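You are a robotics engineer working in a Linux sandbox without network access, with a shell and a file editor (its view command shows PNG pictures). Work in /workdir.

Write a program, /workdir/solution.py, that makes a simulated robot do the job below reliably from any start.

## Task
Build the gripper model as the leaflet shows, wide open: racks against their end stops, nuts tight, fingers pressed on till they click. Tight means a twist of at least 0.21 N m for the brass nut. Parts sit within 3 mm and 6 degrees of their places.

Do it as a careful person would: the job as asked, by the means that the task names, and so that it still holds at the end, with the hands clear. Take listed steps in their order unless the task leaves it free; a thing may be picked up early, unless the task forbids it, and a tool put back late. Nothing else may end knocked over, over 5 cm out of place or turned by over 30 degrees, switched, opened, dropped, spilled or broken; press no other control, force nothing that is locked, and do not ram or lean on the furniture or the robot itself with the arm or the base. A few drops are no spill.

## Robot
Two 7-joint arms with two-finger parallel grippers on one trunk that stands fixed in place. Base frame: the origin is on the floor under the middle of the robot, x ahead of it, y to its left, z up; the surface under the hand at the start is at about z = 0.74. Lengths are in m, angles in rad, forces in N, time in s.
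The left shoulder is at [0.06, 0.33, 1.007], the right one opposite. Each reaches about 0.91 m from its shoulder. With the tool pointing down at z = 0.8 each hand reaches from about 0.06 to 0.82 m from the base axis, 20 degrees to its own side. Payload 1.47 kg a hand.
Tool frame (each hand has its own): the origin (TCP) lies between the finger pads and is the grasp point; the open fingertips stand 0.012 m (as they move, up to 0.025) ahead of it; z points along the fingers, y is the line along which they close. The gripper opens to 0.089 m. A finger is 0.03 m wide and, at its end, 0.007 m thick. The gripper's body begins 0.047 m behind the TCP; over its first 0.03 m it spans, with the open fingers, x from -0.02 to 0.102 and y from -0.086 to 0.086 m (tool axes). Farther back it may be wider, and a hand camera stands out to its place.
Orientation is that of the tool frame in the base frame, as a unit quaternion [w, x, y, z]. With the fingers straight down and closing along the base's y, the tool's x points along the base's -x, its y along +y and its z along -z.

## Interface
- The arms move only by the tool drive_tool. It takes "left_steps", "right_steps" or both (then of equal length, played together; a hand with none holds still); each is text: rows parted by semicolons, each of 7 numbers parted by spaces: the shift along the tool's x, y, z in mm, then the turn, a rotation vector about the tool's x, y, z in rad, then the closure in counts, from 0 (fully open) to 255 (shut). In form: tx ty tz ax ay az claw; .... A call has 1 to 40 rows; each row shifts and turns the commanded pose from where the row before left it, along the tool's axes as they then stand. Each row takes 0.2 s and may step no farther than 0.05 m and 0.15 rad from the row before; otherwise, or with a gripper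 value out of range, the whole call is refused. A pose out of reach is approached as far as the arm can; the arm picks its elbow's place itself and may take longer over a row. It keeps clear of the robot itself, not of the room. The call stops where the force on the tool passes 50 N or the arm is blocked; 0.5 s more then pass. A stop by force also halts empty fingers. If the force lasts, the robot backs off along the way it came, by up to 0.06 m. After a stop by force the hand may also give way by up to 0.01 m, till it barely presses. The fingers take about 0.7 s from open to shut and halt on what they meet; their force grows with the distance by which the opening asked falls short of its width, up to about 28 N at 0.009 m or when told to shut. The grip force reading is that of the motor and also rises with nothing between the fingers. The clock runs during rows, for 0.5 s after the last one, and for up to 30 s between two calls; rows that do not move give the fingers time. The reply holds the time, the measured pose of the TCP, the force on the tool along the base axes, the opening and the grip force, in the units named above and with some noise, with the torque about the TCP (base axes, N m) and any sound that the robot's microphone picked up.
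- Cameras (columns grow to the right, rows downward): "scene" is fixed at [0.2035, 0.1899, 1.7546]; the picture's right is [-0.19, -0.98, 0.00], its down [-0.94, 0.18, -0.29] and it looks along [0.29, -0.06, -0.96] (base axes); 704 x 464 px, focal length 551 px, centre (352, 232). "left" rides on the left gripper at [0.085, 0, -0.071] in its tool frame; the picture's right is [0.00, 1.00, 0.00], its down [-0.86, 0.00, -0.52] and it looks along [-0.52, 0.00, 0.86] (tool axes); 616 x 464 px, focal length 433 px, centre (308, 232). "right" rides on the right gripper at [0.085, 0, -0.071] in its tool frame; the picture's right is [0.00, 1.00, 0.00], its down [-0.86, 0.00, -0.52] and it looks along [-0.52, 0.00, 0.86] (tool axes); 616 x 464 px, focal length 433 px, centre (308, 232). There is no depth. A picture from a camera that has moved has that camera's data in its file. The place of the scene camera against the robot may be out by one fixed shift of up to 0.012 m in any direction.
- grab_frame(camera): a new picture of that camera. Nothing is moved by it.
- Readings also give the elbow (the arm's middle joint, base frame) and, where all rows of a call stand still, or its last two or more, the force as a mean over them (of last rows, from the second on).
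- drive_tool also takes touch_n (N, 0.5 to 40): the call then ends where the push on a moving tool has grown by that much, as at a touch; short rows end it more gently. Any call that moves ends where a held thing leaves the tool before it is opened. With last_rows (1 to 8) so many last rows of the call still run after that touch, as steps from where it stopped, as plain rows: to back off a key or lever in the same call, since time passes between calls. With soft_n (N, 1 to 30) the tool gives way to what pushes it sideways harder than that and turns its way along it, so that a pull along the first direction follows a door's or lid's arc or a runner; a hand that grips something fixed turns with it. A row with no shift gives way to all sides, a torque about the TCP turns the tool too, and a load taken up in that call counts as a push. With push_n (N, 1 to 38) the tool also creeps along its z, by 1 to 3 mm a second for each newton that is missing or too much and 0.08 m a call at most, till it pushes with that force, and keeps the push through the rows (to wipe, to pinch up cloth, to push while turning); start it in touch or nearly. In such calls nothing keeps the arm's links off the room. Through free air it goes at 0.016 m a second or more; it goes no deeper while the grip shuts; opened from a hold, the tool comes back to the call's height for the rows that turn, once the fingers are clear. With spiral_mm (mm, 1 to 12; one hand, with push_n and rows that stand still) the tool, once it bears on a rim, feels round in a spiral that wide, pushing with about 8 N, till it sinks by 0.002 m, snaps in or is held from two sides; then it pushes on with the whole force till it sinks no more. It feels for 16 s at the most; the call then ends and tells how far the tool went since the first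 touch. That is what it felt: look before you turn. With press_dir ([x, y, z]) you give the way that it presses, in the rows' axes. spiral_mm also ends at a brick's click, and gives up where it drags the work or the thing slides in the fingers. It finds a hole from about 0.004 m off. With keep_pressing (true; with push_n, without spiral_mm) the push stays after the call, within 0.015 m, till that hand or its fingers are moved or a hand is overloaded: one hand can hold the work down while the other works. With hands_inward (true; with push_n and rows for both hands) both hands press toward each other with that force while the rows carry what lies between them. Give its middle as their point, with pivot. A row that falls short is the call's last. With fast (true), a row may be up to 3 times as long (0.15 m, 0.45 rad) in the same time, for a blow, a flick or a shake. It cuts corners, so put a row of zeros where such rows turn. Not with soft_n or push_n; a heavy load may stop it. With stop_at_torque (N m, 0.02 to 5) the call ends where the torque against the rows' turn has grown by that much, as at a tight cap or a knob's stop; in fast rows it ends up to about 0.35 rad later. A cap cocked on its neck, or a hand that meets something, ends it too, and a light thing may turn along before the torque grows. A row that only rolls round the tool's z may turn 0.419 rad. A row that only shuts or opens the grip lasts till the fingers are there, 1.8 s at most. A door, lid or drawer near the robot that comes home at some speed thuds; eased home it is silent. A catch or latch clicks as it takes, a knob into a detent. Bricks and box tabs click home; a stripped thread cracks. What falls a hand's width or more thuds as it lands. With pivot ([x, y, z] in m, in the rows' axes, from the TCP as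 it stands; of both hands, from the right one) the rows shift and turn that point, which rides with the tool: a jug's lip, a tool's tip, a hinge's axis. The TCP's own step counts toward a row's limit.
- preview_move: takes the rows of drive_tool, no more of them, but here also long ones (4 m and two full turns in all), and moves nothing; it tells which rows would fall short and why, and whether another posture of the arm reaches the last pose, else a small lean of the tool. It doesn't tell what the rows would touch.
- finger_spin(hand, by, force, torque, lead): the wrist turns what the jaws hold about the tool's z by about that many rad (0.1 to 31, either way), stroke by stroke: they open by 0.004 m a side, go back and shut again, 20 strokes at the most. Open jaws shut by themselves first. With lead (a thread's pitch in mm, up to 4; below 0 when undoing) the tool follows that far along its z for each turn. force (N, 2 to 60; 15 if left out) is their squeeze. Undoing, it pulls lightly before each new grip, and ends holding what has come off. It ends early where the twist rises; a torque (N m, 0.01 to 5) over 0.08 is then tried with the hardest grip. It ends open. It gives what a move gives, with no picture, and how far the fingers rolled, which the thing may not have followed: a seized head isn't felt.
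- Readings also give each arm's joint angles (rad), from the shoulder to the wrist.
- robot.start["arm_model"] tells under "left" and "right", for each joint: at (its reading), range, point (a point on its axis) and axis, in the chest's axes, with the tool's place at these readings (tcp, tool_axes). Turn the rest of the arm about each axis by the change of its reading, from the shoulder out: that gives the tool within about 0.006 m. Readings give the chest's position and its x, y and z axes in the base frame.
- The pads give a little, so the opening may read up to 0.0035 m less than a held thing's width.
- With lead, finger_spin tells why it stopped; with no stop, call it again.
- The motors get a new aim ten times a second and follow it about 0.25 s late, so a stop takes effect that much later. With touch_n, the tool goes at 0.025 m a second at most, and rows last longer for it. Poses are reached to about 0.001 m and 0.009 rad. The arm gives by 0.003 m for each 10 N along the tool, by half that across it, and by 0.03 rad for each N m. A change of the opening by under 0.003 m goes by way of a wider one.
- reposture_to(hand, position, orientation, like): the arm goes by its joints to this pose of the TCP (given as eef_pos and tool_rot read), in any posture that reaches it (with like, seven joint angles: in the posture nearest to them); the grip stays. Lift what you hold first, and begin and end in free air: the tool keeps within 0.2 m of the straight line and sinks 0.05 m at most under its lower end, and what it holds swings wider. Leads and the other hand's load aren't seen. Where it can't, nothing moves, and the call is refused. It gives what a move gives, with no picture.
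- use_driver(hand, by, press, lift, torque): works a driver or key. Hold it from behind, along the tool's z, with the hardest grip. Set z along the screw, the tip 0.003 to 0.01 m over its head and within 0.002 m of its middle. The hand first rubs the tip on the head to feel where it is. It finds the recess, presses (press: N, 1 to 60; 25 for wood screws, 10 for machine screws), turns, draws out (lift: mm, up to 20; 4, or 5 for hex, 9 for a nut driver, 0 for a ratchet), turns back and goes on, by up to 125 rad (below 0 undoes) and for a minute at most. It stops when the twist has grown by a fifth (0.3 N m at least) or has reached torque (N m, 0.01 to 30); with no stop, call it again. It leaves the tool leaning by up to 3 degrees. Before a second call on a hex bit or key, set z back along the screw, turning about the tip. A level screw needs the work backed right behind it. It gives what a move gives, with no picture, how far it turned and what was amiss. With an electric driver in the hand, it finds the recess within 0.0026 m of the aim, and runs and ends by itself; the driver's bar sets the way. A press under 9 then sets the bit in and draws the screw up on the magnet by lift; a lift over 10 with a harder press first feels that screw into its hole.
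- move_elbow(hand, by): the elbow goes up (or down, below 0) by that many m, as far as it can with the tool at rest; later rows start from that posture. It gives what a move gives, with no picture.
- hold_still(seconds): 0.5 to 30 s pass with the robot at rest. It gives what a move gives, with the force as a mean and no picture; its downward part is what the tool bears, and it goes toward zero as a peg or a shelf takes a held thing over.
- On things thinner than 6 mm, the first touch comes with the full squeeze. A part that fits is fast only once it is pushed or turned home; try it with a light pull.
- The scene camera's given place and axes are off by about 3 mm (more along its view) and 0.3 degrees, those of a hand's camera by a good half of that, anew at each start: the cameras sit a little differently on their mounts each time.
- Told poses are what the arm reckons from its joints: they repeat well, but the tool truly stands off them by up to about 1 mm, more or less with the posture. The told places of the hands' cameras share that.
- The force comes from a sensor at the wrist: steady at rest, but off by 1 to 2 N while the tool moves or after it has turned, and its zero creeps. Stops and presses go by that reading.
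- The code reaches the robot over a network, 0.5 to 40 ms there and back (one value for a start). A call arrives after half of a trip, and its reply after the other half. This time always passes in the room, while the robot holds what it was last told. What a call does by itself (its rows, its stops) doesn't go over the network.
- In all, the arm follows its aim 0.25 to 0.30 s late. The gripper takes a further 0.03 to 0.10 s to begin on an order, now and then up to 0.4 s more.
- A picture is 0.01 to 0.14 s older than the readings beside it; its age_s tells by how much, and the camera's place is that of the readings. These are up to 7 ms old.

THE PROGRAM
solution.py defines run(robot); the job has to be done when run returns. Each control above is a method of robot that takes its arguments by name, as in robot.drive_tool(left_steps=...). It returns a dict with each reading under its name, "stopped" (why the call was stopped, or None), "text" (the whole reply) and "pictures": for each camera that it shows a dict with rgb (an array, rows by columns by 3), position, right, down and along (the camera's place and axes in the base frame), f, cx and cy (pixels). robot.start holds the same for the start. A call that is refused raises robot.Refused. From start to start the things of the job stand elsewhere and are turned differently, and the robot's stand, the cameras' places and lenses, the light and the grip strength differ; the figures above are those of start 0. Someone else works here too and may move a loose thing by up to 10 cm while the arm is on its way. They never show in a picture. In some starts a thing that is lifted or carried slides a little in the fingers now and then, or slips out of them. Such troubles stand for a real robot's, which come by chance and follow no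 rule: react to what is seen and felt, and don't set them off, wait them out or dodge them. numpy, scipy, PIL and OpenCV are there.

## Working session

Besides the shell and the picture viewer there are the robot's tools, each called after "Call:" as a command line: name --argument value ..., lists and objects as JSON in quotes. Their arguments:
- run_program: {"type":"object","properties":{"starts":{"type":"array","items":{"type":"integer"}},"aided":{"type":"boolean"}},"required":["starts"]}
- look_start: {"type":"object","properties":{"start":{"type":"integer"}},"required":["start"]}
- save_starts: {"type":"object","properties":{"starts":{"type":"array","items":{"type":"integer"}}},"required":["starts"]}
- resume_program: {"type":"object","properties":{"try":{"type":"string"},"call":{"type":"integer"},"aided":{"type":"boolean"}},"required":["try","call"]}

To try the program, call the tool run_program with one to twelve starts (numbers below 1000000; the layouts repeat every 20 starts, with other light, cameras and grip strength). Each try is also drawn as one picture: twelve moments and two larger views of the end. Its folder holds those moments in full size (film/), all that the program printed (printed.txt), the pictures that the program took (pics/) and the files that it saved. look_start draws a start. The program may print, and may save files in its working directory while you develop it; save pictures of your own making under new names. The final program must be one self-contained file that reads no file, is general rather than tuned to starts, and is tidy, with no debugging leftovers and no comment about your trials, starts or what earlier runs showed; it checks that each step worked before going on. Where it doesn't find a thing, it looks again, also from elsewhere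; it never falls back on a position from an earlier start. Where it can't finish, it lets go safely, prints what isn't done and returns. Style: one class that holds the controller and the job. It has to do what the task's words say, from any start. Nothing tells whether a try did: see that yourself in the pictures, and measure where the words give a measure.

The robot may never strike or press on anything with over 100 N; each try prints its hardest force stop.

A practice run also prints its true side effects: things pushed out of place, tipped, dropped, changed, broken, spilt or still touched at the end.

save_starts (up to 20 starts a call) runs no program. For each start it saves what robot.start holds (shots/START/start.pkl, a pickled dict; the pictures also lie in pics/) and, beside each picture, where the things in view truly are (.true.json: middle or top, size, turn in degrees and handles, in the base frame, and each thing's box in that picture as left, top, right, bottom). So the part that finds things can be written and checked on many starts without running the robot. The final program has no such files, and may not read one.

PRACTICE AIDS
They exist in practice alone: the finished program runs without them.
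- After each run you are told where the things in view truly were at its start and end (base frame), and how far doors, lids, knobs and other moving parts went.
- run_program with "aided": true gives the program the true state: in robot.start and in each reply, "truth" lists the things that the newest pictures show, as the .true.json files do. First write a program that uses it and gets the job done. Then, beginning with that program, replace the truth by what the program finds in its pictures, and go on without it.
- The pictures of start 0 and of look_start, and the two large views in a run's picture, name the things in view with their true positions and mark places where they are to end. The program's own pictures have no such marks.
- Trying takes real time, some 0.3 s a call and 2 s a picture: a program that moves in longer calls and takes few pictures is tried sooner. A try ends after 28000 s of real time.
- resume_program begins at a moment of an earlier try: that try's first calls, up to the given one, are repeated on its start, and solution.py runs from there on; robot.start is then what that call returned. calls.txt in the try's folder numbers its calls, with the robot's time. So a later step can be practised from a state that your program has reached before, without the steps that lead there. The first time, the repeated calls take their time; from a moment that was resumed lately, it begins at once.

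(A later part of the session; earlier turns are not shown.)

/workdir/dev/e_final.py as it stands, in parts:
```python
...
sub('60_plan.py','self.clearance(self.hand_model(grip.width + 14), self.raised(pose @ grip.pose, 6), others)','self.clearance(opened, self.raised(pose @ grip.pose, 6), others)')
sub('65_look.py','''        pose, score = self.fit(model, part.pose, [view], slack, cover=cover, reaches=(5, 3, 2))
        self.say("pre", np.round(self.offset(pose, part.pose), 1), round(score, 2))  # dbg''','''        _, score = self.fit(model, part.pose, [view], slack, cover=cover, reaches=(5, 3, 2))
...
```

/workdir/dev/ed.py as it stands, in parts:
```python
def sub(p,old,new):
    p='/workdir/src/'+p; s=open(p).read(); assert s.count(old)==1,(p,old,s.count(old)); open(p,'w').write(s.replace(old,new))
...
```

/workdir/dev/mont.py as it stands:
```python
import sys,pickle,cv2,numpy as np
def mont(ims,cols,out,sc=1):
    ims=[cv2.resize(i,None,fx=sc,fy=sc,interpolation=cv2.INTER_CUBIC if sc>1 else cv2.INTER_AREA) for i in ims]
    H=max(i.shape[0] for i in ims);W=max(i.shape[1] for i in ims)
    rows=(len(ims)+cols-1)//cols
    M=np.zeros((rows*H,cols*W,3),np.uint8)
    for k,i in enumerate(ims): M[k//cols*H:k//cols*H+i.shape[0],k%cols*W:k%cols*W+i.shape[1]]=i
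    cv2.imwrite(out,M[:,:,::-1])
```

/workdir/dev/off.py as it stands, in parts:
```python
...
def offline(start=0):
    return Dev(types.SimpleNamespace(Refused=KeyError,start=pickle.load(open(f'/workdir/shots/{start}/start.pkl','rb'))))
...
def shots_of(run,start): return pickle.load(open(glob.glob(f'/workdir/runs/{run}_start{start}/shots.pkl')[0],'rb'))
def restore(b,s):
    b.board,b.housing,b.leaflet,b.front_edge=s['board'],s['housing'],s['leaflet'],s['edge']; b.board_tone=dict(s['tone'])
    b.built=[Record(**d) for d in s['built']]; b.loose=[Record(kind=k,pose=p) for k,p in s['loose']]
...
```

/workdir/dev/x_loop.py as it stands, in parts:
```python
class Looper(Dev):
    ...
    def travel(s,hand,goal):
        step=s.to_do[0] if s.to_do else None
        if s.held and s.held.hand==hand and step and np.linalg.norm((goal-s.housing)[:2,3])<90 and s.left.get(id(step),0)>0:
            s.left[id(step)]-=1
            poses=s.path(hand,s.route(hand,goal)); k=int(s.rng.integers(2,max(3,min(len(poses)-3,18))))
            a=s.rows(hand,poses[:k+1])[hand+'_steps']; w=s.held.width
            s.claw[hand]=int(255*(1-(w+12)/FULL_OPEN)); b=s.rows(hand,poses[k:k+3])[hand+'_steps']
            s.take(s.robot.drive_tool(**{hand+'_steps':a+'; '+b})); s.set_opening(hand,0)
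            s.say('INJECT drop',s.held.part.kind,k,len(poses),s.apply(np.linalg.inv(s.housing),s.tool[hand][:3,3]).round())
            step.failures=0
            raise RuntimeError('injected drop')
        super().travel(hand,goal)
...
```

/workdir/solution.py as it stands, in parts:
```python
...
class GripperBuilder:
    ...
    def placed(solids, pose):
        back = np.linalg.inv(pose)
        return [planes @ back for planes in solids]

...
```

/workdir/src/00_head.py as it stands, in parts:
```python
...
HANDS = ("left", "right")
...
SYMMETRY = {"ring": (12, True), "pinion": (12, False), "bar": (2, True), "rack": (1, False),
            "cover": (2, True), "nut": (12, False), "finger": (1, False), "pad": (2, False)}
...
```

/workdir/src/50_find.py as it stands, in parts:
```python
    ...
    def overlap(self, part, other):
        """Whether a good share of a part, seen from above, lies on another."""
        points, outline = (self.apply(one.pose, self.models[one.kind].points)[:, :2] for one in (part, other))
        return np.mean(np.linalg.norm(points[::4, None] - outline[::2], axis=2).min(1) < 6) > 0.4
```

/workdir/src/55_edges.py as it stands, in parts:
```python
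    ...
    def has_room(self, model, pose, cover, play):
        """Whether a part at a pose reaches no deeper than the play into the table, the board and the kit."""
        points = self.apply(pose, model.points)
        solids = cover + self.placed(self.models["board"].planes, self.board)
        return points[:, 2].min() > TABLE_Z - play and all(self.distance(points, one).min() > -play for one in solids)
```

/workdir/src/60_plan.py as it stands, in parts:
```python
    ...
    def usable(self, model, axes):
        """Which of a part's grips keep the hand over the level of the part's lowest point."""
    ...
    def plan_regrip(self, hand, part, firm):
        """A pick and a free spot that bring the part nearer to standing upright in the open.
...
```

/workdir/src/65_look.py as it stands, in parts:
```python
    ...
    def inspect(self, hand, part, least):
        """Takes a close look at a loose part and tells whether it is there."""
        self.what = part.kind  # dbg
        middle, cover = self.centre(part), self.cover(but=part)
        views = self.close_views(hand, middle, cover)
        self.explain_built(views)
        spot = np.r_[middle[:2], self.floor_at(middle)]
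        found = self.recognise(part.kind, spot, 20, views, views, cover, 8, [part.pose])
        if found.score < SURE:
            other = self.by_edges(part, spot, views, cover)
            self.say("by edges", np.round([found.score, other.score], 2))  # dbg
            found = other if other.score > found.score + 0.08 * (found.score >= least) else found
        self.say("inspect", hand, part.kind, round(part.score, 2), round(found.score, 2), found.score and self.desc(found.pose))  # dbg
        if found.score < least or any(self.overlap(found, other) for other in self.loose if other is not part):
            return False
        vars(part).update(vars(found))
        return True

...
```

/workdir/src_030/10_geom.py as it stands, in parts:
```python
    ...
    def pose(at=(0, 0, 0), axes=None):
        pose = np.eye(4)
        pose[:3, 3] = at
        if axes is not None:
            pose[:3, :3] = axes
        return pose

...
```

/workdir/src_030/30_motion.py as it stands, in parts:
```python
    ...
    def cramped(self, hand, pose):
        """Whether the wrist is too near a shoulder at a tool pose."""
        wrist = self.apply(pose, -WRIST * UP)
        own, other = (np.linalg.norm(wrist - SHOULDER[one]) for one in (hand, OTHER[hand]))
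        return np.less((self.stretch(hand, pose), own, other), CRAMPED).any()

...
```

```bash
cd /workdir/dev && python3 - <<'E'
from ed import *
sub('65_look.py','any(self.overlap(found, other) for other in self.loose if other is not part)','any(self.clash(found, other) for other in self.loose if other is not part)')
s=open('/workdir/src/50_find.py').read()
s+='''
    def clash(self, part, other):
        """Whether two fits are of the same thing, or reach into each other."""
        solids = self.placed(self.models[other.kind].planes, other.pose)
        return self.overlap(part, other) \\
            and (part.kind == other.kind or not self.has_room(self.models[part.kind], part.pose, solids, 3))
'''
open('/workdir/src/50_find.py','w').write(s)
E
sed -i 's/^BUILT=5.*/BUILT=5; LOST="rack"; SEED=7; DROPS=dict(rack=2,cover=2,nut=1,finger=2,pad=1)/' x_loop.py
sed -i 's/min(len(poses)-3,18)/min(len(poses)-4,16)/' x_loop.py
cd .. && python3 dev/final.py && cp solution.py dev/final_033.py && cp -r src src_033 && python3 dev/build.py dev/x_common.py dev/x_loop.py
```

```text
attrs never read set()
undefined self attrs set()
1963 lines
```

Call:
resume_program --try "030_start106" --call 221 --aided true

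```text
start 106: the program ran to its end; ended at 3321 s after 1641 calls; force stops 0; side effects: none; picture: runs/033_start106/film.png
truly, at the start (base frame, m): gripper housing middle [0.423, 0.028, 0.791], turned -94.0 degrees; thrust ring middle [0.42, 0.18, 0.756], turned -16.0 degrees; pinion middle [0.297, -0.234, 0.76], turned 129.0 degrees; cover plate middle [0.304, 0.244, 0.756], turned -178.0 degrees; guide bar middle [0.522, 0.277, 0.76], turned 70.0 degrees; gear rack middle [0.438, 0.26, 0.77], turned -88.0 degrees; finger pad middle [0.486, 0.155, 0.763], turned -152.0 degrees; guide bar middle [0.262, -0.106, 0.76], turned 156.0 degrees; gear rack middle [0.461, -0.132, 0.77], turned 165.0 degrees; finger pad middle [0.238, 0.076, 0.751], turned -30.0 degrees; brass nut middle [0.285, 0.334, 0.759], turned 14.0 degrees; gripper finger middle [0.368, 0.388, 0.772], turned -102.0 degrees; brass nut middle [0.228, -0.227, 0.747], turned -138.0 degrees; gripper finger middle [0.361, -0.26, 0.777], turned 177.0 degrees; gripper kit board middle [0.4, 0.05, 0.746], turned -90.0 degrees; yellow plug middle [0.477, 0.427, 0.746], turned -11.0 degrees
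truly, at the end (base frame, m): gripper housing middle [0.422, 0.029, 0.791], turned -94.0 degrees; pinion middle [0.422, 0.028, 0.814], turned 145.0 degrees; cover plate middle [0.422, 0.028, 0.818], turned -94.0 degrees; guide bar middle [0.466, 0.025, 0.806], turned 86.0 degrees; gear rack middle [0.412, 0.042, 0.816], turned -94.0 degrees; finger pad middle [0.425, 0.056, 0.869], turned -95.0 degrees; guide bar middle [0.379, 0.031, 0.806], turned 86.0 degrees; gear rack middle [0.432, 0.015, 0.816], turned 86.0 degrees; finger pad middle [0.42, 0.001, 0.869], turned 84.0 degrees; brass nut middle [0.465, 0.025, 0.83], turned -130.0 degrees; gripper finger middle [0.426, 0.071, 0.849], turned -94.0 degrees; brass nut middle [0.379, 0.032, 0.83], turned -160.0 degrees; gripper finger middle [0.419, -0.014, 0.849], turned 86.0 degrees; yellow plug middle [0.493, 0.424, 0.747], turned -163.0 degrees; yellow lead middle [0.494, 0.542, 0.742]; yellow plug middle [0.522, 0.426, 0.747], turned -92.0 degrees
 0.04 -0.2 ] [422.8   27.99 797.42] yaw 85.1 tilt 0.4 0.59 1
[3198] measure finger [-42.24   0.59  26.02] yaw -0.3 tilt 0.0 [0.85 0.57 0.5  0.32]
[3198] measure pad [-27.26   0.07  60.02] yaw -1.9 tilt 0.0 [0.61]
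[3198] slide pad 0.4
The pad is in its place.
[3207] inspect left pad 0.62 0.63 [485.63 155.15 751.34] yaw 25.8 tilt 0.0
[3221] slot [1.   1.01 0.99 0.6 ] 4 True [ 0. -1. -0.  1.]
[3221] direct left [0. 0. 3.] 14 16 lean 0 to [425.79  55.45 857.41] yaw 85.1 tilt 0.4
[3225] pre [0.2 0.3] 0.67
[3229] gripped 14.0 of 14 off [0.04 0.22 0.73] [-0.2 -0.1  0.1]
[3236] INJECT drop pad 9 15 [ 51. -11. 135.]
Trying again: injected drop.
[3259] housing [422.42  28.03 798.  ] yaw 85.7 tilt 0.0 0.7 0.37
[3273] inspect left pad 0.58 0.64 [453.69 180.89 761.95] yaw 63.8 tilt 90.0
[3273] stock [('pad', 0.64)] missing []
[3281] inspect left pad 0.64 0.69 [463.22 176.22 750.99] yaw 64.7 tilt 0.0
[3291] slot [1.03 1.   1.02 0.6 ] 4 True [-0. -1.  0.  1.]
[3291] direct left [0. 0. 3.] 14 16 lean 0 to [425.79  55.45 857.41] yaw 85.1 tilt 0.4
[3295] pre [0.2 0.2] 0.7
[3298] gripped 14.0 of 14 off [0.48 0.02 0.02] [-0.4  0.   0. ]
[3304] hold [-0.55 -0.    0.12] 0.59 free [ 3.62  0.   -5.92] [ 0.   -2.79  0.01] 0.59
[3304] track [-0.75  0.26  0.2 ] [422.03  27.8  797.22] yaw 85.0 tilt 0.4 0.63 1
[3304] measure finger [42.39 -0.97 26.05] yaw 179.7 tilt 0.1 [0.72 0.41 0.36 0.36]
[3306] hold [-0.77 -0.   -0.08] 0.61 free [-0.8  -0.   -0.08] [-0.   -0.34  0.01] 0.55
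[3306] track [-0.15  0.01  0.09] [421.88  27.81 797.14] yaw 85.1 tilt 0.2 0.62 1
[3306] measure finger [42.39 -1.16 26.05] yaw 179.7 tilt 0.1 [0.74 0.4  0.37 0.37]
[3308] hover [-0.43 -0.07  0.18]
[3311] sink 18 [ 0.54 -0.36 -1.32] [-1.8  3.9 14.1] [0.17, 0.19, 0.01] []
[3311] eased [ 0.24 -0.16 -1.32] [-1.8 -0.1  6.1]
[3312] eased [ 0.14 -0.16 -1.32] [-0.5  0.3  2.6]
[3313] eased [ 0.14 -0.16 -1.32] [-0.9  0.3  2.6]
[3314] pushed 1.3 -1.1 []
[3317] track [ 0.13 -0.36 -0.2 ] [422.05  28.15 797.33] yaw 85.1 tilt 0.2 0.6 1
[3317] measure finger [42.41 -1.21 26.05] yaw 179.8 tilt 0.1 [0.85 0.53 0.54 0.31]
[3317] measure pad [27.72 -1.74 60.06] yaw 178.7 tilt 0.1 [0.69]
[3317] slide pad 0.2
The pad is in its place.
[3317] track [-0.02  0.06  0.01] [422.02  28.09 797.32] yaw 85.1 tilt 0.2 0.6 1
[3317] measure finger [-42.21   0.54  26.01] yaw -0.1 tilt 0.0 [0.74 0.41 0.39 0.29]
[3317] measure pad [-27.31   0.7   60.01] yaw -0.3 tilt 0.0 [0.46]
[3317] slide pad 0.4
The pad is in its place.
The gripper model is built.
```

```bash
cd /workdir; grep  "INJECT\|Trying\|stock\|direct\|regrip\|met \|in its place\|inspect.*nut" runs/033_start106/printed.txt | sed "s/('\([a-z]*\)', \([0-9.]*\))/\1 \2/g" | grep -v "injected drop\|inspect left nut.*\[28[45]" | sed 's/stock \[.*\] missing/missing/; s/ to \[.*//' | cut -c1-130 | head -130
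```

```text
[513] inspect right nut 0.58 0.77 [ 228.62 -226.85  739.89] yaw 11.7 tilt 0.0
[543] missing []
[585] regrip left [-0.   -3.54 24.54] 18 16 lean 12
[636] regrip left [-0.   -6.93 17.  ] 18 16 lean 30
Trying again: the left hand was stopped in row 20 (left hand): the held thing left the tool; the commanded pose is now the measure
[786] missing []
[814] regrip left [-0.   -2.5  25.33] 18 16 lean 5
[862] regrip left [-0.   -6.93 17.  ] 18 16 lean 30
[894] direct left [ 0.  0. 16.] 18 16 lean 0
[923] INJECT drop rack 7 12 [78.  4. 92.]
[1030] inspect right nut 0.55 0.77 [ 228.28 -226.92  740.05] yaw 11.1 tilt 0.0
[1043] missing []
[1082] regrip left [-4.07  0.   32.33] 20 16 lean 15
[1129] regrip left [-4.07  0.   32.33] 20 16 lean 15
[1173] regrip left [-4.07  0.   32.33] 20 16 lean 15
[1218] regrip left [-4.07  0.   32.33] 20 16 lean 15
[1264] regrip left [-1.5   0.   33.99] 20 16 lean 30
Trying again: there is no good grip on the rack.
[1351] missing []
[1364] direct right [ 0.   0.  18.5] 18 16 lean 0
[1381] INJECT drop rack 10 25 [121.  -2.  93.]
[1483] missing []
[1490] direct left [ 0.  0. 16.] 18 16 lean 0
The rack is in its place.
[1526] direct left [0. 0. 3.] 48 16 lean 0
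[1544] INJECT drop cover 8 16 [69. 45. 88.]
[1640] missing []
[1648] direct left [ 0.  0. -1.] 48 16 lean 29
[1665] INJECT drop cover 5 10 [17. 14. 90.]
[1739] inspect right nut 0.55 0.76 [ 228.38 -226.95  739.79] yaw 11.1 tilt 0.0
[1752] missing []
[1758] direct left [ 0.  0. -1.] 48 16 lean 6
The cover is in its place.
[1795] direct left [-0.  0.  2.] 29 16 lean 0
Trying again: the fingers did not close well on the nut.
[1875] missing []
[1889] inspect right nut 0.62 0.77 [ 228.47 -226.92  739.4 ] yaw 11.3 tilt 0.0
[1894] direct left [-0.  0.  2.] 29 16 lean 0
[1912] INJECT drop nut 10 20 [-208.  143.   76.]
[1994] missing []
[2004] inspect right nut 0.7 0.78 [ 232.02 -251.88  739.44] yaw 14.6 tilt 0.0
[2010] direct left [-0.  0.  2.] 29 16 lean 0
The nut is in its place.
[2178] direct left [-0.  0.  5.] 29 16 lean 0
[2194] INJECT drop nut 7 13 [66.  2. 94.]
[2271] inspect left nut 0.5 0.79 [396.82 137.01 751.38] yaw 11.3 tilt 0.0
[2271] missing []
[2277] inspect left nut 0.79 0.77 [396.56 137.23 750.58] yaw 11.6 tilt 0.0
[2277] direct left [0. 0. 5.] 29 16 lean 0
The nut is in its place.
[2448] direct right [-3.  0.  3.] 22 16 lean 0
[2469] INJECT drop finger 11 17 [-85.   5.  97.]
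[2527] missing []
[2544] regrip right [ 0.    3.87 12.7 ] 42 16 lean 30
[2577] direct right [0. 0. 3.] 42 16 lean 0
[2593] INJECT drop finger 4 19 [-186.  -11.   84.]
[2658] missing []
[2671] direct right [0. 0. 3.] 42 16 lean 0
The finger is in its place.
[2711] direct left [-3.  0.  3.] 22 16 lean 21
[2727] INJECT drop finger 2 15 [358.  81. 120.]
[2784] missing []
[2797] regrip left [0. 8. 2.] 42 16 lean 0
[2830] regrip left [-0.    2.13 13.7 ] 42 16 lean 30
[2861] direct left [0. 0. 3.] 42 16 lean 0
[2878] INJECT drop finger 4 15 [168.   5. 115.]
[2942] missing []
[2952] regrip left [5. 0. 8.] 22 16 lean 0
[2985] regrip left [-2.5   0.    7.13] 22 16 lean 60
[3016] direct left [0. 0. 3.] 42 16 lean 0
The finger is in its place.
[3069] direct left [-0.  -0.  14.5] 14 16 lean 0
[3088] INJECT drop pad 5 23 [ 20. 152. 131.]
[3142] missing []
[3172] direct left [0. 0. 3.] 14 16 lean 0
The pad is in its place.
[3221] direct left [0. 0. 3.] 14 16 lean 0
[3236] INJECT drop pad 9 15 [ 51. -11. 135.]
[3273] missing []
[3291] direct left [0. 0. 3.] 14 16 lean 0
The pad is in its place.
The pad is in its place.
```

```bash
cd /workdir && awk -F'[][]' '$2>1040 && $2<1365' runs/033_start106/printed.txt | grep -v "inspect.*\(finger\|nut\|cover\|pad\)\|housing \[\|by edges" | cut -c1-160 | head -44; cd dev; python3 - <<'E'
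from off import *
S=shots_of('033',106); last=None
for s in S:
    p=sorted(tuple(t['centre']) for t in s['truth'] or [] if t['name']=='yellow plug')
    if len(p)==2 and p!=last: print(round(s['time']),s['tag'],p); last=p
for s in S:
    if 2720<s['time']<2800 and s['tag'].startswith('inspect finger'): print(round(s['time']),[t['centre'] for t in s['truth'] if 'gripper finger' in t['name']])
b=offline(); m=b.models['rack']
for t,a,u in m.stages: print(t,a[2].round(2),u.sum())
E
```

```text
[1043] stock [('cover', 0.69), ('finger', 0.74), ('finger', 0.62), ('rack', 0.58), ('nut', 0.78), ('pad', 0.68), ('nut', 0.77), ('pad', 0.68)] missing []
[1049] inspect left rack 0.58 0.59 [365.18 157.31 760.16] yaw -27.4 tilt 90.0
[1082] regrip left [-4.07  0.   32.33] 20 16 lean 15 to [414.67 252.3  760.9 ] yaw 150.0 tilt 90.0
[1088] pre [0.5 0.8] 0.58
[1092] gripped 20.0 of 20 off [-0.07 -0.04 -0.27] [-0.1 -0.3 -0.1]
[1098] hold [-0.06 -0.34 -0.5 ] 0.76 free [-0.26 -0.35 -0.4 ] [-0.01 -0.21  0.36] 0.77
[1101] set down [ 0.27 -1.   -0.55] [-0.4 -0.1  0.6]
[1112] inspect left rack 0.59 0.42 [415.05 251.7  760.25] yaw 7.6 tilt 89.9
[1129] regrip left [-4.07  0.   32.33] 20 16 lean 15 to [429.7  272.28 760.9 ] yaw 150.0 tilt 90.0
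[1134] pre [0.4 0.6] 0.53
[1138] gripped 20.0 of 20 off [ 0.23  0.17 -0.12] [0.  0.3 0.2]
[1143] hold [ 0.21  0.14 -0.82] 0.74 free [ 0.05  0.12 -0.76] [-0.01 -0.22  0.21] 0.74
[1146] set down [ 0.04 -0.03  0.02] [ 0.2 -0.6  0.1]
[1157] inspect left rack 0.42 0.43 [430.24 272.7  760.22] yaw 20.1 tilt 89.9
[1173] regrip left [-4.07  0.   32.33] 20 16 lean 15 to [429.7  272.28 760.9 ] yaw 150.0 tilt 90.0
[1179] pre [0.6 1. ] 0.53
[1182] gripped 20.0 of 20 off [ 0.27 -0.93 -0.07] [ 0.7 -0.4  1.6]
[1187] hold [ 0.72 -0.36 -0.55] 0.77 free [ 0.8  -0.37 -0.63] [-0.   -0.03  0.25] 0.77
[1191] set down [-0.17 -0.61 -0.35] [-0.3  0.7  0.5]
[1201] inspect left rack 0.43 0.46 [429.34 272.37 760.37] yaw -12.2 tilt 90.0
[1218] regrip left [-4.07  0.   32.33] 20 16 lean 15 to [429.7  272.28 760.9 ] yaw 150.0 tilt 90.0
[1224] pre [0.6 1.1] 0.56
[1227] gripped 20.0 of 20 off [-0.43 -0.08  0.1 ] [-0.7 -0.2  0.1]
[1232] hold [ 0.17  0.42 -0.32] 0.75 free [ 0.23  0.43 -0.37] [-0.01  0.01  0.42] 0.75
[1236] set down [-0.39 -0.02 -0.61] [ 0.5 -0.1 -0.1]
[1247] inspect left rack 0.46 0.44 [430.36 272.35 760.5 ] yaw 13.1 tilt 89.9
[1264] regrip left [-1.5   0.   33.99] 20 16 lean 30 to [440.9  210.69 752.  ] yaw 120.0 tilt 0.0
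[1270] pre [1.1 0.6] 0.58
[1274] gripped 20.0 of 20 off [ 0.17  0.56 -0.95] [-0.4 -1.2  1.4]
[1281] hold [-1.19  0.38 -0.42] 0.65 free [-3.83  0.33  1.57] [-0.01 -1.11  0.2 ] 0.76
[1286] set down [ 0.04 -0.4  -3.31] [0.3 0.1 0.8]
[1318] inspect left rack 0.5 0.65 [440.11 211.04 751.31] yaw 119.2 tilt 0.1
[1351] stock [('pad', 0.69), ('finger', 0.67), ('nut', 0.63), ('rack', 0.65), ('cover', 0.84), ('finger', 0.69), ('nut', 0.78), ('pad', 0.68)] missing []
[1359] inspect left rack 0.65 0.66 [440.28 211.06 751.09] yaw 119.1 tilt 0.2
[1364] direct right [ 0.   0.  18.5] 18 16 lean 0 to [427.45  80.7  797.37] yaw -94.7 tilt 0.6
377 survey  [(0.477, 0.427, 0.746), (0.512, 0.427, 0.746)]
2737 survey finger [(0.49, 0.428, 0.746), (0.512, 0.427, 0.747)]
2857 inspect finger [(0.493, 0.424, 0.747), (0.522, 0.426, 0.747)]
2780 [[0.479, 0.428, 0.751], [0.419, -0.013, 0.849]]
2784 [[0.479, 0.428, 0.751], [0.419, -0.013, 0.849]]
2787 [[0.479, 0.428, 0.751], [0.419, -0.013, 0.849]]
2792 [[0.479, 0.428, 0.751], [0.419, -0.013, 0.849]]
0 [-0.  0.  1.] 726
1 [ 1. -0.  0.] 26
1 [-0.  1.  0.] 591
1 [-0.3  -0.95  0.  ] 20
2 [-0.    0.58 -0.82] 343
```

```bash
cd /workdir/dev && cat > r7.py <<'E'
from off import *
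S=shots_of('033',106); b=offline()
for k in SYMMETRY:
    m=b.models[k]; print(k,[(t,tuple(np.round(a[2],1)+0),int(u.sum())) for t,a,u in m.stages][:9].__repr__().replace('np.float64',''))
b.reaches=lambda h,st: not any(b.cramped(h,p) for p in st)
for s in S:
    if s['tag'].startswith('pick') and 1080<s['time']<1275:
        restore(b,s); part=[p for p in b.loose if p.kind=='rack'][0]; m=b.models['rack']; here=b.usable(m,part.pose[:3,:3])
        print(round(s['time']),[(t,int((here&u).sum())) for t,a,u in m.stages])
        for firm,hand in product((True,False),HANDS):
            p=b.plan_regrip(hand,part,firm); print('   ',firm,hand,p and (p.grip.width,p.grip.firm,p.goal[2,:3].round(1)))
E
python3 r7.py
```

```text
ring [(0, ((0.0), (0.0), (1.0)), 444), (0, ((0.0), (0.0), (-1.0)), 450), (1, ((-0.9), (0.0), (0.5)), 240), (1, ((-0.8), (0.2), (0.5)), 254), (1, ((-0.8), (0.4), (0.5)), 240), (1, ((-0.6), (0.6), (0.5)), 254), (1, ((-0.4), (0.7), (0.5)), 240), (1, ((-0.2), (0.8), (0.5)), 254), (1, ((0.0), (0.9), (0.5)), 240)]
pinion [(0, ((0.0), (0.0), (1.0)), 864), (1, ((-0.9), (0.0), (0.3)), 589), (1, ((-0.9), (0.2), (0.3)), 606), (1, ((-0.8), (0.5), (0.3)), 589), (1, ((-0.7), (0.7), (0.3)), 606), (1, ((-0.5), (0.8), (0.3)), 589), (1, ((-0.2), (0.9), (0.3)), 606), (1, ((0.0), (0.9), (0.3)), 589), (1, ((0.2), (0.9), (0.3)), 606)]
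bar [(0, ((0.0), (0.0), (1.0)), 224), (0, ((0.0), (0.0), (-1.0)), 224), (1, ((1.0), (0.0), (0.0)), 999), (1, ((-1.0), (0.0), (0.0)), 999), (2, ((0.0), (1.0), (0.0)), 292), (2, ((0.0), (-1.0), (0.0)), 292)]
rack [(0, ((0.0), (0.0), (1.0)), 726), (1, ((1.0), (0.0), (0.0)), 26), (1, ((0.0), (1.0), (0.0)), 591), (1, ((-0.3), (-1.0), (0.0)), 20), (2, ((0.0), (0.6), (-0.8)), 343)]
cover [(0, ((0.0), (0.0), (1.0)), 96), (0, ((0.0), (0.0), (-1.0)), 96), (1, ((1.0), (0.0), (0.0)), 396), (1, ((-1.0), (0.0), (0.0)), 396), (9, ((0.0), (1.0), (0.0)), 0), (9, ((0.0), (-1.0), (0.0)), 0)]
nut [(0, ((0.0), (0.0), (1.0)), 1884), (1, ((1.0), (0.3), (0.0)), 496), (1, ((1.0), (-0.3), (0.0)), 496), (1, ((0.7), (0.7), (0.0)), 496), (1, ((0.7), (-0.7), (0.0)), 496), (1, ((0.3), (1.0), (0.0)), 496), (1, ((0.3), (-1.0), (0.0)), 496), (1, ((-0.3), (1.0), (0.0)), 496), (1, ((-0.3), (-1.0), (0.0)), 496)]
finger [(0, ((0.0), (0.0), (1.0)), 1302), (1, ((1.0), (0.0), (0.0)), 1204), (1, ((0.0), (1.0), (0.0)), 444), (1, ((0.0), (-1.0), (0.0)), 444), (1, ((-1.0), (0.0), (0.0)), 880), (2, ((0.7), (0.0), (-0.7)), 1187)]
pad [(0, ((0.0), (0.0), (1.0)), 900), (1, ((1.0), (0.0), (0.0)), 596), (1, ((0.0), (1.0), (0.0)), 892), (1, ((0.0), (-1.0), (0.0)), 892), (1, ((-1.0), (0.0), (0.0)), 596), (2, ((0.0), (0.0), (-1.0)), 892)]
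1088 [(0, 1), (1, 26), (1, 0), (1, 0), (2, 0)]
    True left None
    True right None
    False left (20, True, array([ 1., -0.,  0.]))
    False right (20, True, array([ 1., -0.,  0.]))
1134 [(0, 1), (1, 26), (1, 0), (1, 0), (2, 0)]
    True left None
    True right None
    False left (20, True, array([ 1., -0.,  0.]))
    False right (20, True, array([ 1., -0.,  0.]))
1179 [(0, 1), (1, 26), (1, 0), (1, 0), (2, 0)]
    True left None
    True right None
    False left (20, True, array([ 1., -0.,  0.]))
    False right (20, True, array([ 1., -0.,  0.]))
1224 [(0, 1), (1, 26), (1, 0), (1, 0), (2, 0)]
    True left None
    True right None
    False left (20, True, array([ 1., -0.,  0.]))
    False right (20, True, array([ 1., -0.,  0.]))
1270 [(0, 1), (1, 26), (1, 0), (1, 0), (2, 0)]
    True left (20, True, array([0., 0., 1.]))
    True right (20, True, array([0., 0., 1.]))
    False left (20, True, array([0., 0., 1.]))
    False right (20, True, array([0., 0., 1.]))
```

```bash
cd /workdir && ls && ls src dev | head -100 && grep -n "range(5)" -n src/*.py
```

```text
dev
pics
runs
shots
solution.py
src
src_017
src_025
src_027
src_029
src_030
src_033
src_old1
start0
truth.py
v
dev:
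base.py
build.py
c1.py
c2.py
c3.py
d1.py
dims.py
e1.py
e2.py
e20.py
e21.py
e22.py
e23.py
e28.py
e29.py
e3.py
e30.py
e31.py
e32.py
e4.py
e5.py
e6.py
e_final.py
ed.py
final.py
final_027.py
final_030.py
final_033.py
g1.py
g2.py
g3.py
g4.py
h1.py
h2.pkl
h2.py
lay0.pkl
lay1.pkl
lay10.pkl
lay11.pkl
lay12.pkl
lay13.pkl
lay14.pkl
lay15.pkl
lay16.pkl
lay17.pkl
lay18.pkl
lay19.pkl
lay2.pkl
lay3.pkl
lay4.pkl
lay5.pkl
lay6.pkl
lay7.pkl
lay8.pkl
lay9.pkl
m1.py
m2.py
m3.py
m4.py
m5.py
m6.py
m7.py
m8.py
mont.py
off.py
p1.py
p2.py
p3.py
p4.py
p5.py
p6.py
p7.py
p8.py
p9.py
q1.py
q2.py
q3.py
q4.py
q5.py
q6.py
r1.py
r2.py
r3.py
r3b.py
r4.py
r5.py
r6.py
r7.py
rep.py
s1.py
s2.py
show.py
sol_016.py
stats.py
t1.py
vis.py
x14.pkl
x_asm.py
x_cfg.py
src/80_job.py:31:        for count in range(5):
```

```bash
cd /workdir && sed -n 1,140p src/80_job.py && grep -n "def regrip" -A70 src/70_handle.py src/60_plan.py | head -200
```

```text
    # ----------------------------------------------------------------------- job

    def steps(self):
        """The leaflet's steps: a part, its place on the housing, and the height at which it first meets something."""
        steps = []
        for kind, count, at, yaw, entry in (
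                ("ring", 1, (0, 0, 0), 0, 22.5), ("pinion", 1, (0, 0, 8), -0.7, 22.5),
                ("bar", 2, (0, STUD_Y, 0), 0, 32.2), ("rack", 2, (-53.6, 0.2, 0), 0, 16),
                ("cover", 1, (0, 0, 16), 90, 32.2), ("nut", 2, (0, STUD_Y, 24), 0, 32.2),
                ("finger", 2, (-42.6, 0.2, 26), 0, 35.6), ("pad", 2, (-27.6, 0.2, 60), 0, 76)):
            carriers = [step for step in steps if step.kind == {"finger": "rack", "pad": "finger"}.get(kind)]
            for k in range(count):
                place = self.turned(z=180 * k) @ self.pose(at, self.rot(z=yaw))
                steps.append(Record(kind=kind, place=place, entry=entry, carrier=carriers and carriers[k], failures=0,
                                    seat=place @ self.pose((STOP_GAP * (kind == "rack"), 0, 0))))
        return steps

    def find(self, kind):
        """A loose part of a kind, seen from close by."""
        for least in (0.45, 0.42, 0.38, 0.34, 0.34):
            for part in [part for part in self.loose if part.kind == kind][:1]:
                if self.inspect(self.hands_for(part)[0], part, least - 0.03):
                    return part
                self.decoys.append(part)
            self.search_again(least)
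        raise LookupError(f"no {kind} was found")

    def take_for(self, step):
        """Grips a part so that it can go to its seat, after setting it down otherwise where that is needed."""
        for count in range(5):
            part = self.find(step.kind)
            hands = self.hands_for(part)[::-1 if step.failures % 3 == 2 else 1]
            known = part.kind != "pad" or self.find_slot(hands[0], part)
            ways = (False, True) if count == 0 and step.failures in (3, 6) else (True, False)
            options = list(product((True, False), ways if known else (False,), hands))
            for firm, direct, hand in sorted(options, key=lambda option: count > 1 and not option[1]):
                self.park(OTHER[hand])
                plan = self.plan_direct(hand, part, firm, step) if direct else self.plan_regrip(hand, part, firm)
                if plan:
                    break
            else:
                break
            self.say("direct" if direct else "regrip", hand, self.apply(plan.grip.pose, [0, 0, self.fingertip(plan.grip.width)]), plan.grip.width, plan.play, "lean", round(self.angle(plan.tool[:3, 2], -UP)), "to", self.desc(plan.goal))  # dbg
            self.pick(plan)
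            if direct:
                return np.linalg.inv(self.housing @ step.seat) @ plan.goal
            self.lift(20)
            self.set_down(plan.goal)
        raise RuntimeError(f"there is no good grip on the {step.kind}")

    def sits_well(self, step):
        """Looks whether a built part is on its seat, a second time from elsewhere if it does not seem so."""
        hand = step.held.hand
        for again in (False, True):
            near = self.offset(self.tool[hand], self.housing)[0] < 150 and not again
            views = [self.look(hand)] if near else self.close_views(hand, (self.housing @ step.seat)[:3, 3], [])
            seen = views and self.track_housing(views)
            self.follow_carrier(step, views)
            seat, score = self.measure(step, views, (0, 4, 8) if step.kind == "rack" else (0,))
            astray = (np.linalg.inv(step.seat) @ seat)[:2, 3] * (step.kind != "rack", 1)
            if seen and step.kind == "pad":
                score = (score + self.filled("pad", self.housing @ seat, self.colour(views[0]))) / 2
            if seen and score > 0.35 and np.linalg.norm(astray) < 2.4:
                step.seat = step.seat if step.kind == "pad" else seat
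                return True
        return False

    def check(self, step):
        """Sees that a part sits on its seat with its rack at the end stop, and pushes that there again if not."""
        for most in (1.2, 1.5, 2.4):
            if not self.sits_well(step) and step.kind not in ("nut", "finger"):
                self.built, self.unchecked = [other for other in self.built if other is not step], []
                self.to_do.insert(0, step)
                raise RuntimeError(f"the {step.kind} is not on its seat")
            self.say("slide", step.kind, round(self.slide(step), 1))  # dbg
            if self.slide(step) < most:
                del self.unchecked[0]
                return
            self.push_again(step)
        raise RuntimeError("a rack does not stay at its end stop")

    def fit_part(self, step):
        """Does one step of the leaflet."""
        step.symmetry = self.take_for(step)
        step.held = self.held
        hand = self.held.hand
        self.clicked = False
        goal = self.insert(step)
        if step.kind == "nut":
            self.screw_on(hand, self.grip_low(goal))
        if step.kind == "finger":
            self.click_on(hand, goal)
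        if step.kind in SLIDING:
            self.push_to_stop(hand, step)
        self.built.append(self.to_do.pop(0))
        self.unchecked = [step] + ([] if self.to_do else [self.built[-2]])
        self.let_go(hand, step.held.width + RELEASE)

    def place_of_mishap(self):
        """Where the lower hand is, or a little back along its way if it was carrying a part."""
        at = min(self.tool.values(), key=lambda tool: tool[2, 3])[:3, 3]
        back = (self.centre(self.held.part) - at) * (1, 1, 0) if self.held else np.zeros(3)
        return at + self.unit(back) * min(np.linalg.norm(back), 45)

    def withdraw(self):
        """Takes the hands up and out of whatever they have met."""
        if self.held and not self.holds():
            self.held = None
        for hand in HANDS:
            tool = self.tool[hand]
            if tool[2, 3] < 920 and self.held and self.held.hand == hand:
                self.lift(45)
            elif tool[2, 3] < 900:
                self.follow(hand, [tool @ self.pose((0, 0, -45))], pace=8)

    def put_away(self):
        """Sets the held part down on a free spot of the board."""
        held, model = self.held, self.models[self.held.part.kind]
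        self.park(OTHER[held.hand])
        hanging = (self.tool[held.hand] @ np.linalg.inv(held.pose))[:3, :3]
        for rest in sorted(model.rests, key=lambda rest: (rest @ held.pose[:3, 2])[2])[:2] + [hanging]:
            for pose in self.set_downs(held.hand, held.part, held, rest, self.free_spots(held.hand, held.part)):
                if self.reaches(held.hand, [self.lifted(held.hand, pose @ held.pose, 70), pose @ held.pose]):
                    return self.set_down(pose)
        raise RuntimeError(f"there is no room to set the {held.part.kind} down")

    def build(self):
        """Fits and checks part after part; after a mishap it frees the hands and finds everything anew."""
        self.set_up()
        mishap = False
        while self.unchecked or self.to_do:
            step = (self.unchecked + self.to_do)[0]
            try:
                if mishap:
                    self.withdraw()
                    self.search_again()
                if self.held:
                    self.put_away()
                if self.unchecked:
```

```bash
cd /workdir && python3 dev/final.py && cp solution.py dev/final_034.py && diff -q dev/final_033.py dev/final_034.py; wc -l solution.py; grep -n "truth\|open(\|dbg\|pickle" solution.py; sed -n 1,80p solution.py
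```

```text
attrs never read set()
undefined self attrs set()
1963 lines
1963 solution.py
"""Builds the rack-and-pinion gripper model from its kit.

Parts are found by fitting the edges of their models to the hand cameras'
pictures, stood upright where they lie otherwise, and fitted in the order of
the leaflet.  Lengths are in mm, angles in degrees unless they are rotation
vectors, and poses are 4 x 4 matrices in the base frame.
"""
from contextlib import suppress
from itertools import compress, islice, product
from types import SimpleNamespace as Record

import cv2
import numpy as np
from numpy.lib.stride_tricks import sliding_window_view
from scipy.spatial import ConvexHull
from scipy.spatial.transform import Rotation

HANDS = ("left", "right")
SIDE = {"left": 1, "right": -1}
OTHER = {"left": "right", "right": "left"}
DOWN = np.diag([-1.0, 1.0, -1.0])       # tool axes with the fingers straight down
FULL_OPEN = 88.9
CAMERA_AT = np.array([85.0, 0.0, -70.5])
CAMERA_LOOKS = np.array([-0.517, 0.0, 0.856])
PLUMB_VIEW = 31.0                       # pitch of the tool at which its camera looks straight down
SHOULDER = {hand: np.array([60.0, 330 * SIDE[hand], 1007]) for hand in HANDS}
WRIST = 247.0                           # how far the wrist is behind the TCP
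EASY_STRETCH = 615.0                    # from shoulder to wrist; the arm is straight at 649
CRAMPED = (135.0, 170.0, 135.0)         # least stretch and wrist distances from its own and the other shoulder
REST_JOINTS = [-0.19, -0.72, -0.23, 2.36, -0.15, 1.49, -0.87]
TABLE_Z = 740.0
BOARD_Z = 752.0
UP = np.array([0.0, 0.0, 1.0])
STUD_Y = 43.6
LARGE = 60                              # bars, racks and the cover are longer than this
RELEASE = 7.0                           # how much the fingers open to leave a part
SEATED = 3.2                            # a part that comes this near to its seat has caught on nothing
STOP_GAP = 1.3                          # a rack goes in this far from its end stop
SLIDING = ("rack", "finger", "pad")     # the parts that slide in the housing
TOPPLES = {"ring": 60, "pinion": 70}    # a part set down at this slant tips onto its underside
PUSH = {"nut": 4, "pad": 18}            # N with which a part is put on, where it is not 8
AIMS = ((0, 0), (0, 0), (-1, 0), (1, 0), (0, 0.8), (0, -0.8))     # tool offsets for a part that catches
PITCH = 1.25                            # of the studs' thread
TIGHT = 0.3                             # N m

SURVEY_SHIFTS = ((0, 0), (-30, 60), (30, -60), (-45, -30))
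CALIBRATION_VIEWS = ((180, 31, 280), (250, 10, 200), (95, 10, 200), (0, 0, 170), (-15, -20, 230))
SLOT_SHADE = 0.6                        # a pad's slot is darker than this share of the face round it
PLAN_X, PLAN_Y, CELL = (100, 900), (-700, 700), 2     # extent and grain of a plan of the table
GRAIN = 4                               # pixels to a cell of an edge map
SURE = 0.62                             # a part with this score in wide views needs no close look
NOTHING = Record(score=0)               # the fit of a part that is not there
UNDECIDED = 0.3                         # value of a colour's map where a view tells nothing

COLOUR = {"housing": "dark", "label": "pale", "ring": "pale", "pinion": "brass", "bar": "pale", "rack": "pale",
          "cover": "blue", "nut": "brass", "finger": "orange", "pad": "dark"}

# Per part: how often it repeats round its upright axis, and whether it may be turned over.
SYMMETRY = {"ring": (12, True), "pinion": (12, False), "bar": (2, True), "rack": (1, False),
            "cover": (2, True), "nut": (12, False), "finger": (1, False), "pad": (2, False)}

# Pairs of faces to hold a part by: their middle, the turn of a frame whose y runs from one to
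# the other, their distance, and their half sizes along that frame's x and z.
PINCHES = {
    "ring": [((0, 0, 4), (0, 0, yaw), 22, 1, 4) for yaw in range(0, 180, 30)],
    "pinion": [pinch for yaw in range(0, 180, 30) for pinch in (
        ((0, 0, 12), (0, 0, yaw), 16, 1, 4), ((0, 0, 4), (0, 0, yaw + 15), 40.4, 1, 3.6))],
    "bar": [((0, 0, 8), (0, 0, 0), 20, 55, 8), ((0, 0, 8), (90, 0, 0), 16, 55, 10)],
    "rack": [((0, 0, 21), (0, 0, 90), 18, 10, 5), ((0, 0, 21), (0, 0, 0), 20, 9, 5)],
    "cover": [((0, 0, 4), (0, 0, 0), 48, 54, 4)],
    "nut": [((0, 0, 10), (0, 0, yaw + 15), 29, 3.8, 5) for yaw in range(0, 180, 30)],
    "finger": [((-3, 0, 8), (0, 0, 0), 22, 18, 8), ((15, 0, 22), (0, 0, 0), 22, 6, 11),
               ((0, 0, 8), (0, 0, 90), 42, 11, 8)],
    "pad": [((0, 0, 11), (0, 0, 90), 14, 11, 11), ((0, 0, 11), (0, 0, 0), 22, 7, 11),
            ((0, 0, 11), (90, 0, 0), 22, 7, 11)],
}
# Sideways places of the fingers on a short face and on a long one.
SHIFTS = {False: (0, -6, 6, -12, 12), True: (0, -18, 18, -36, 36, -50, 50)}
```

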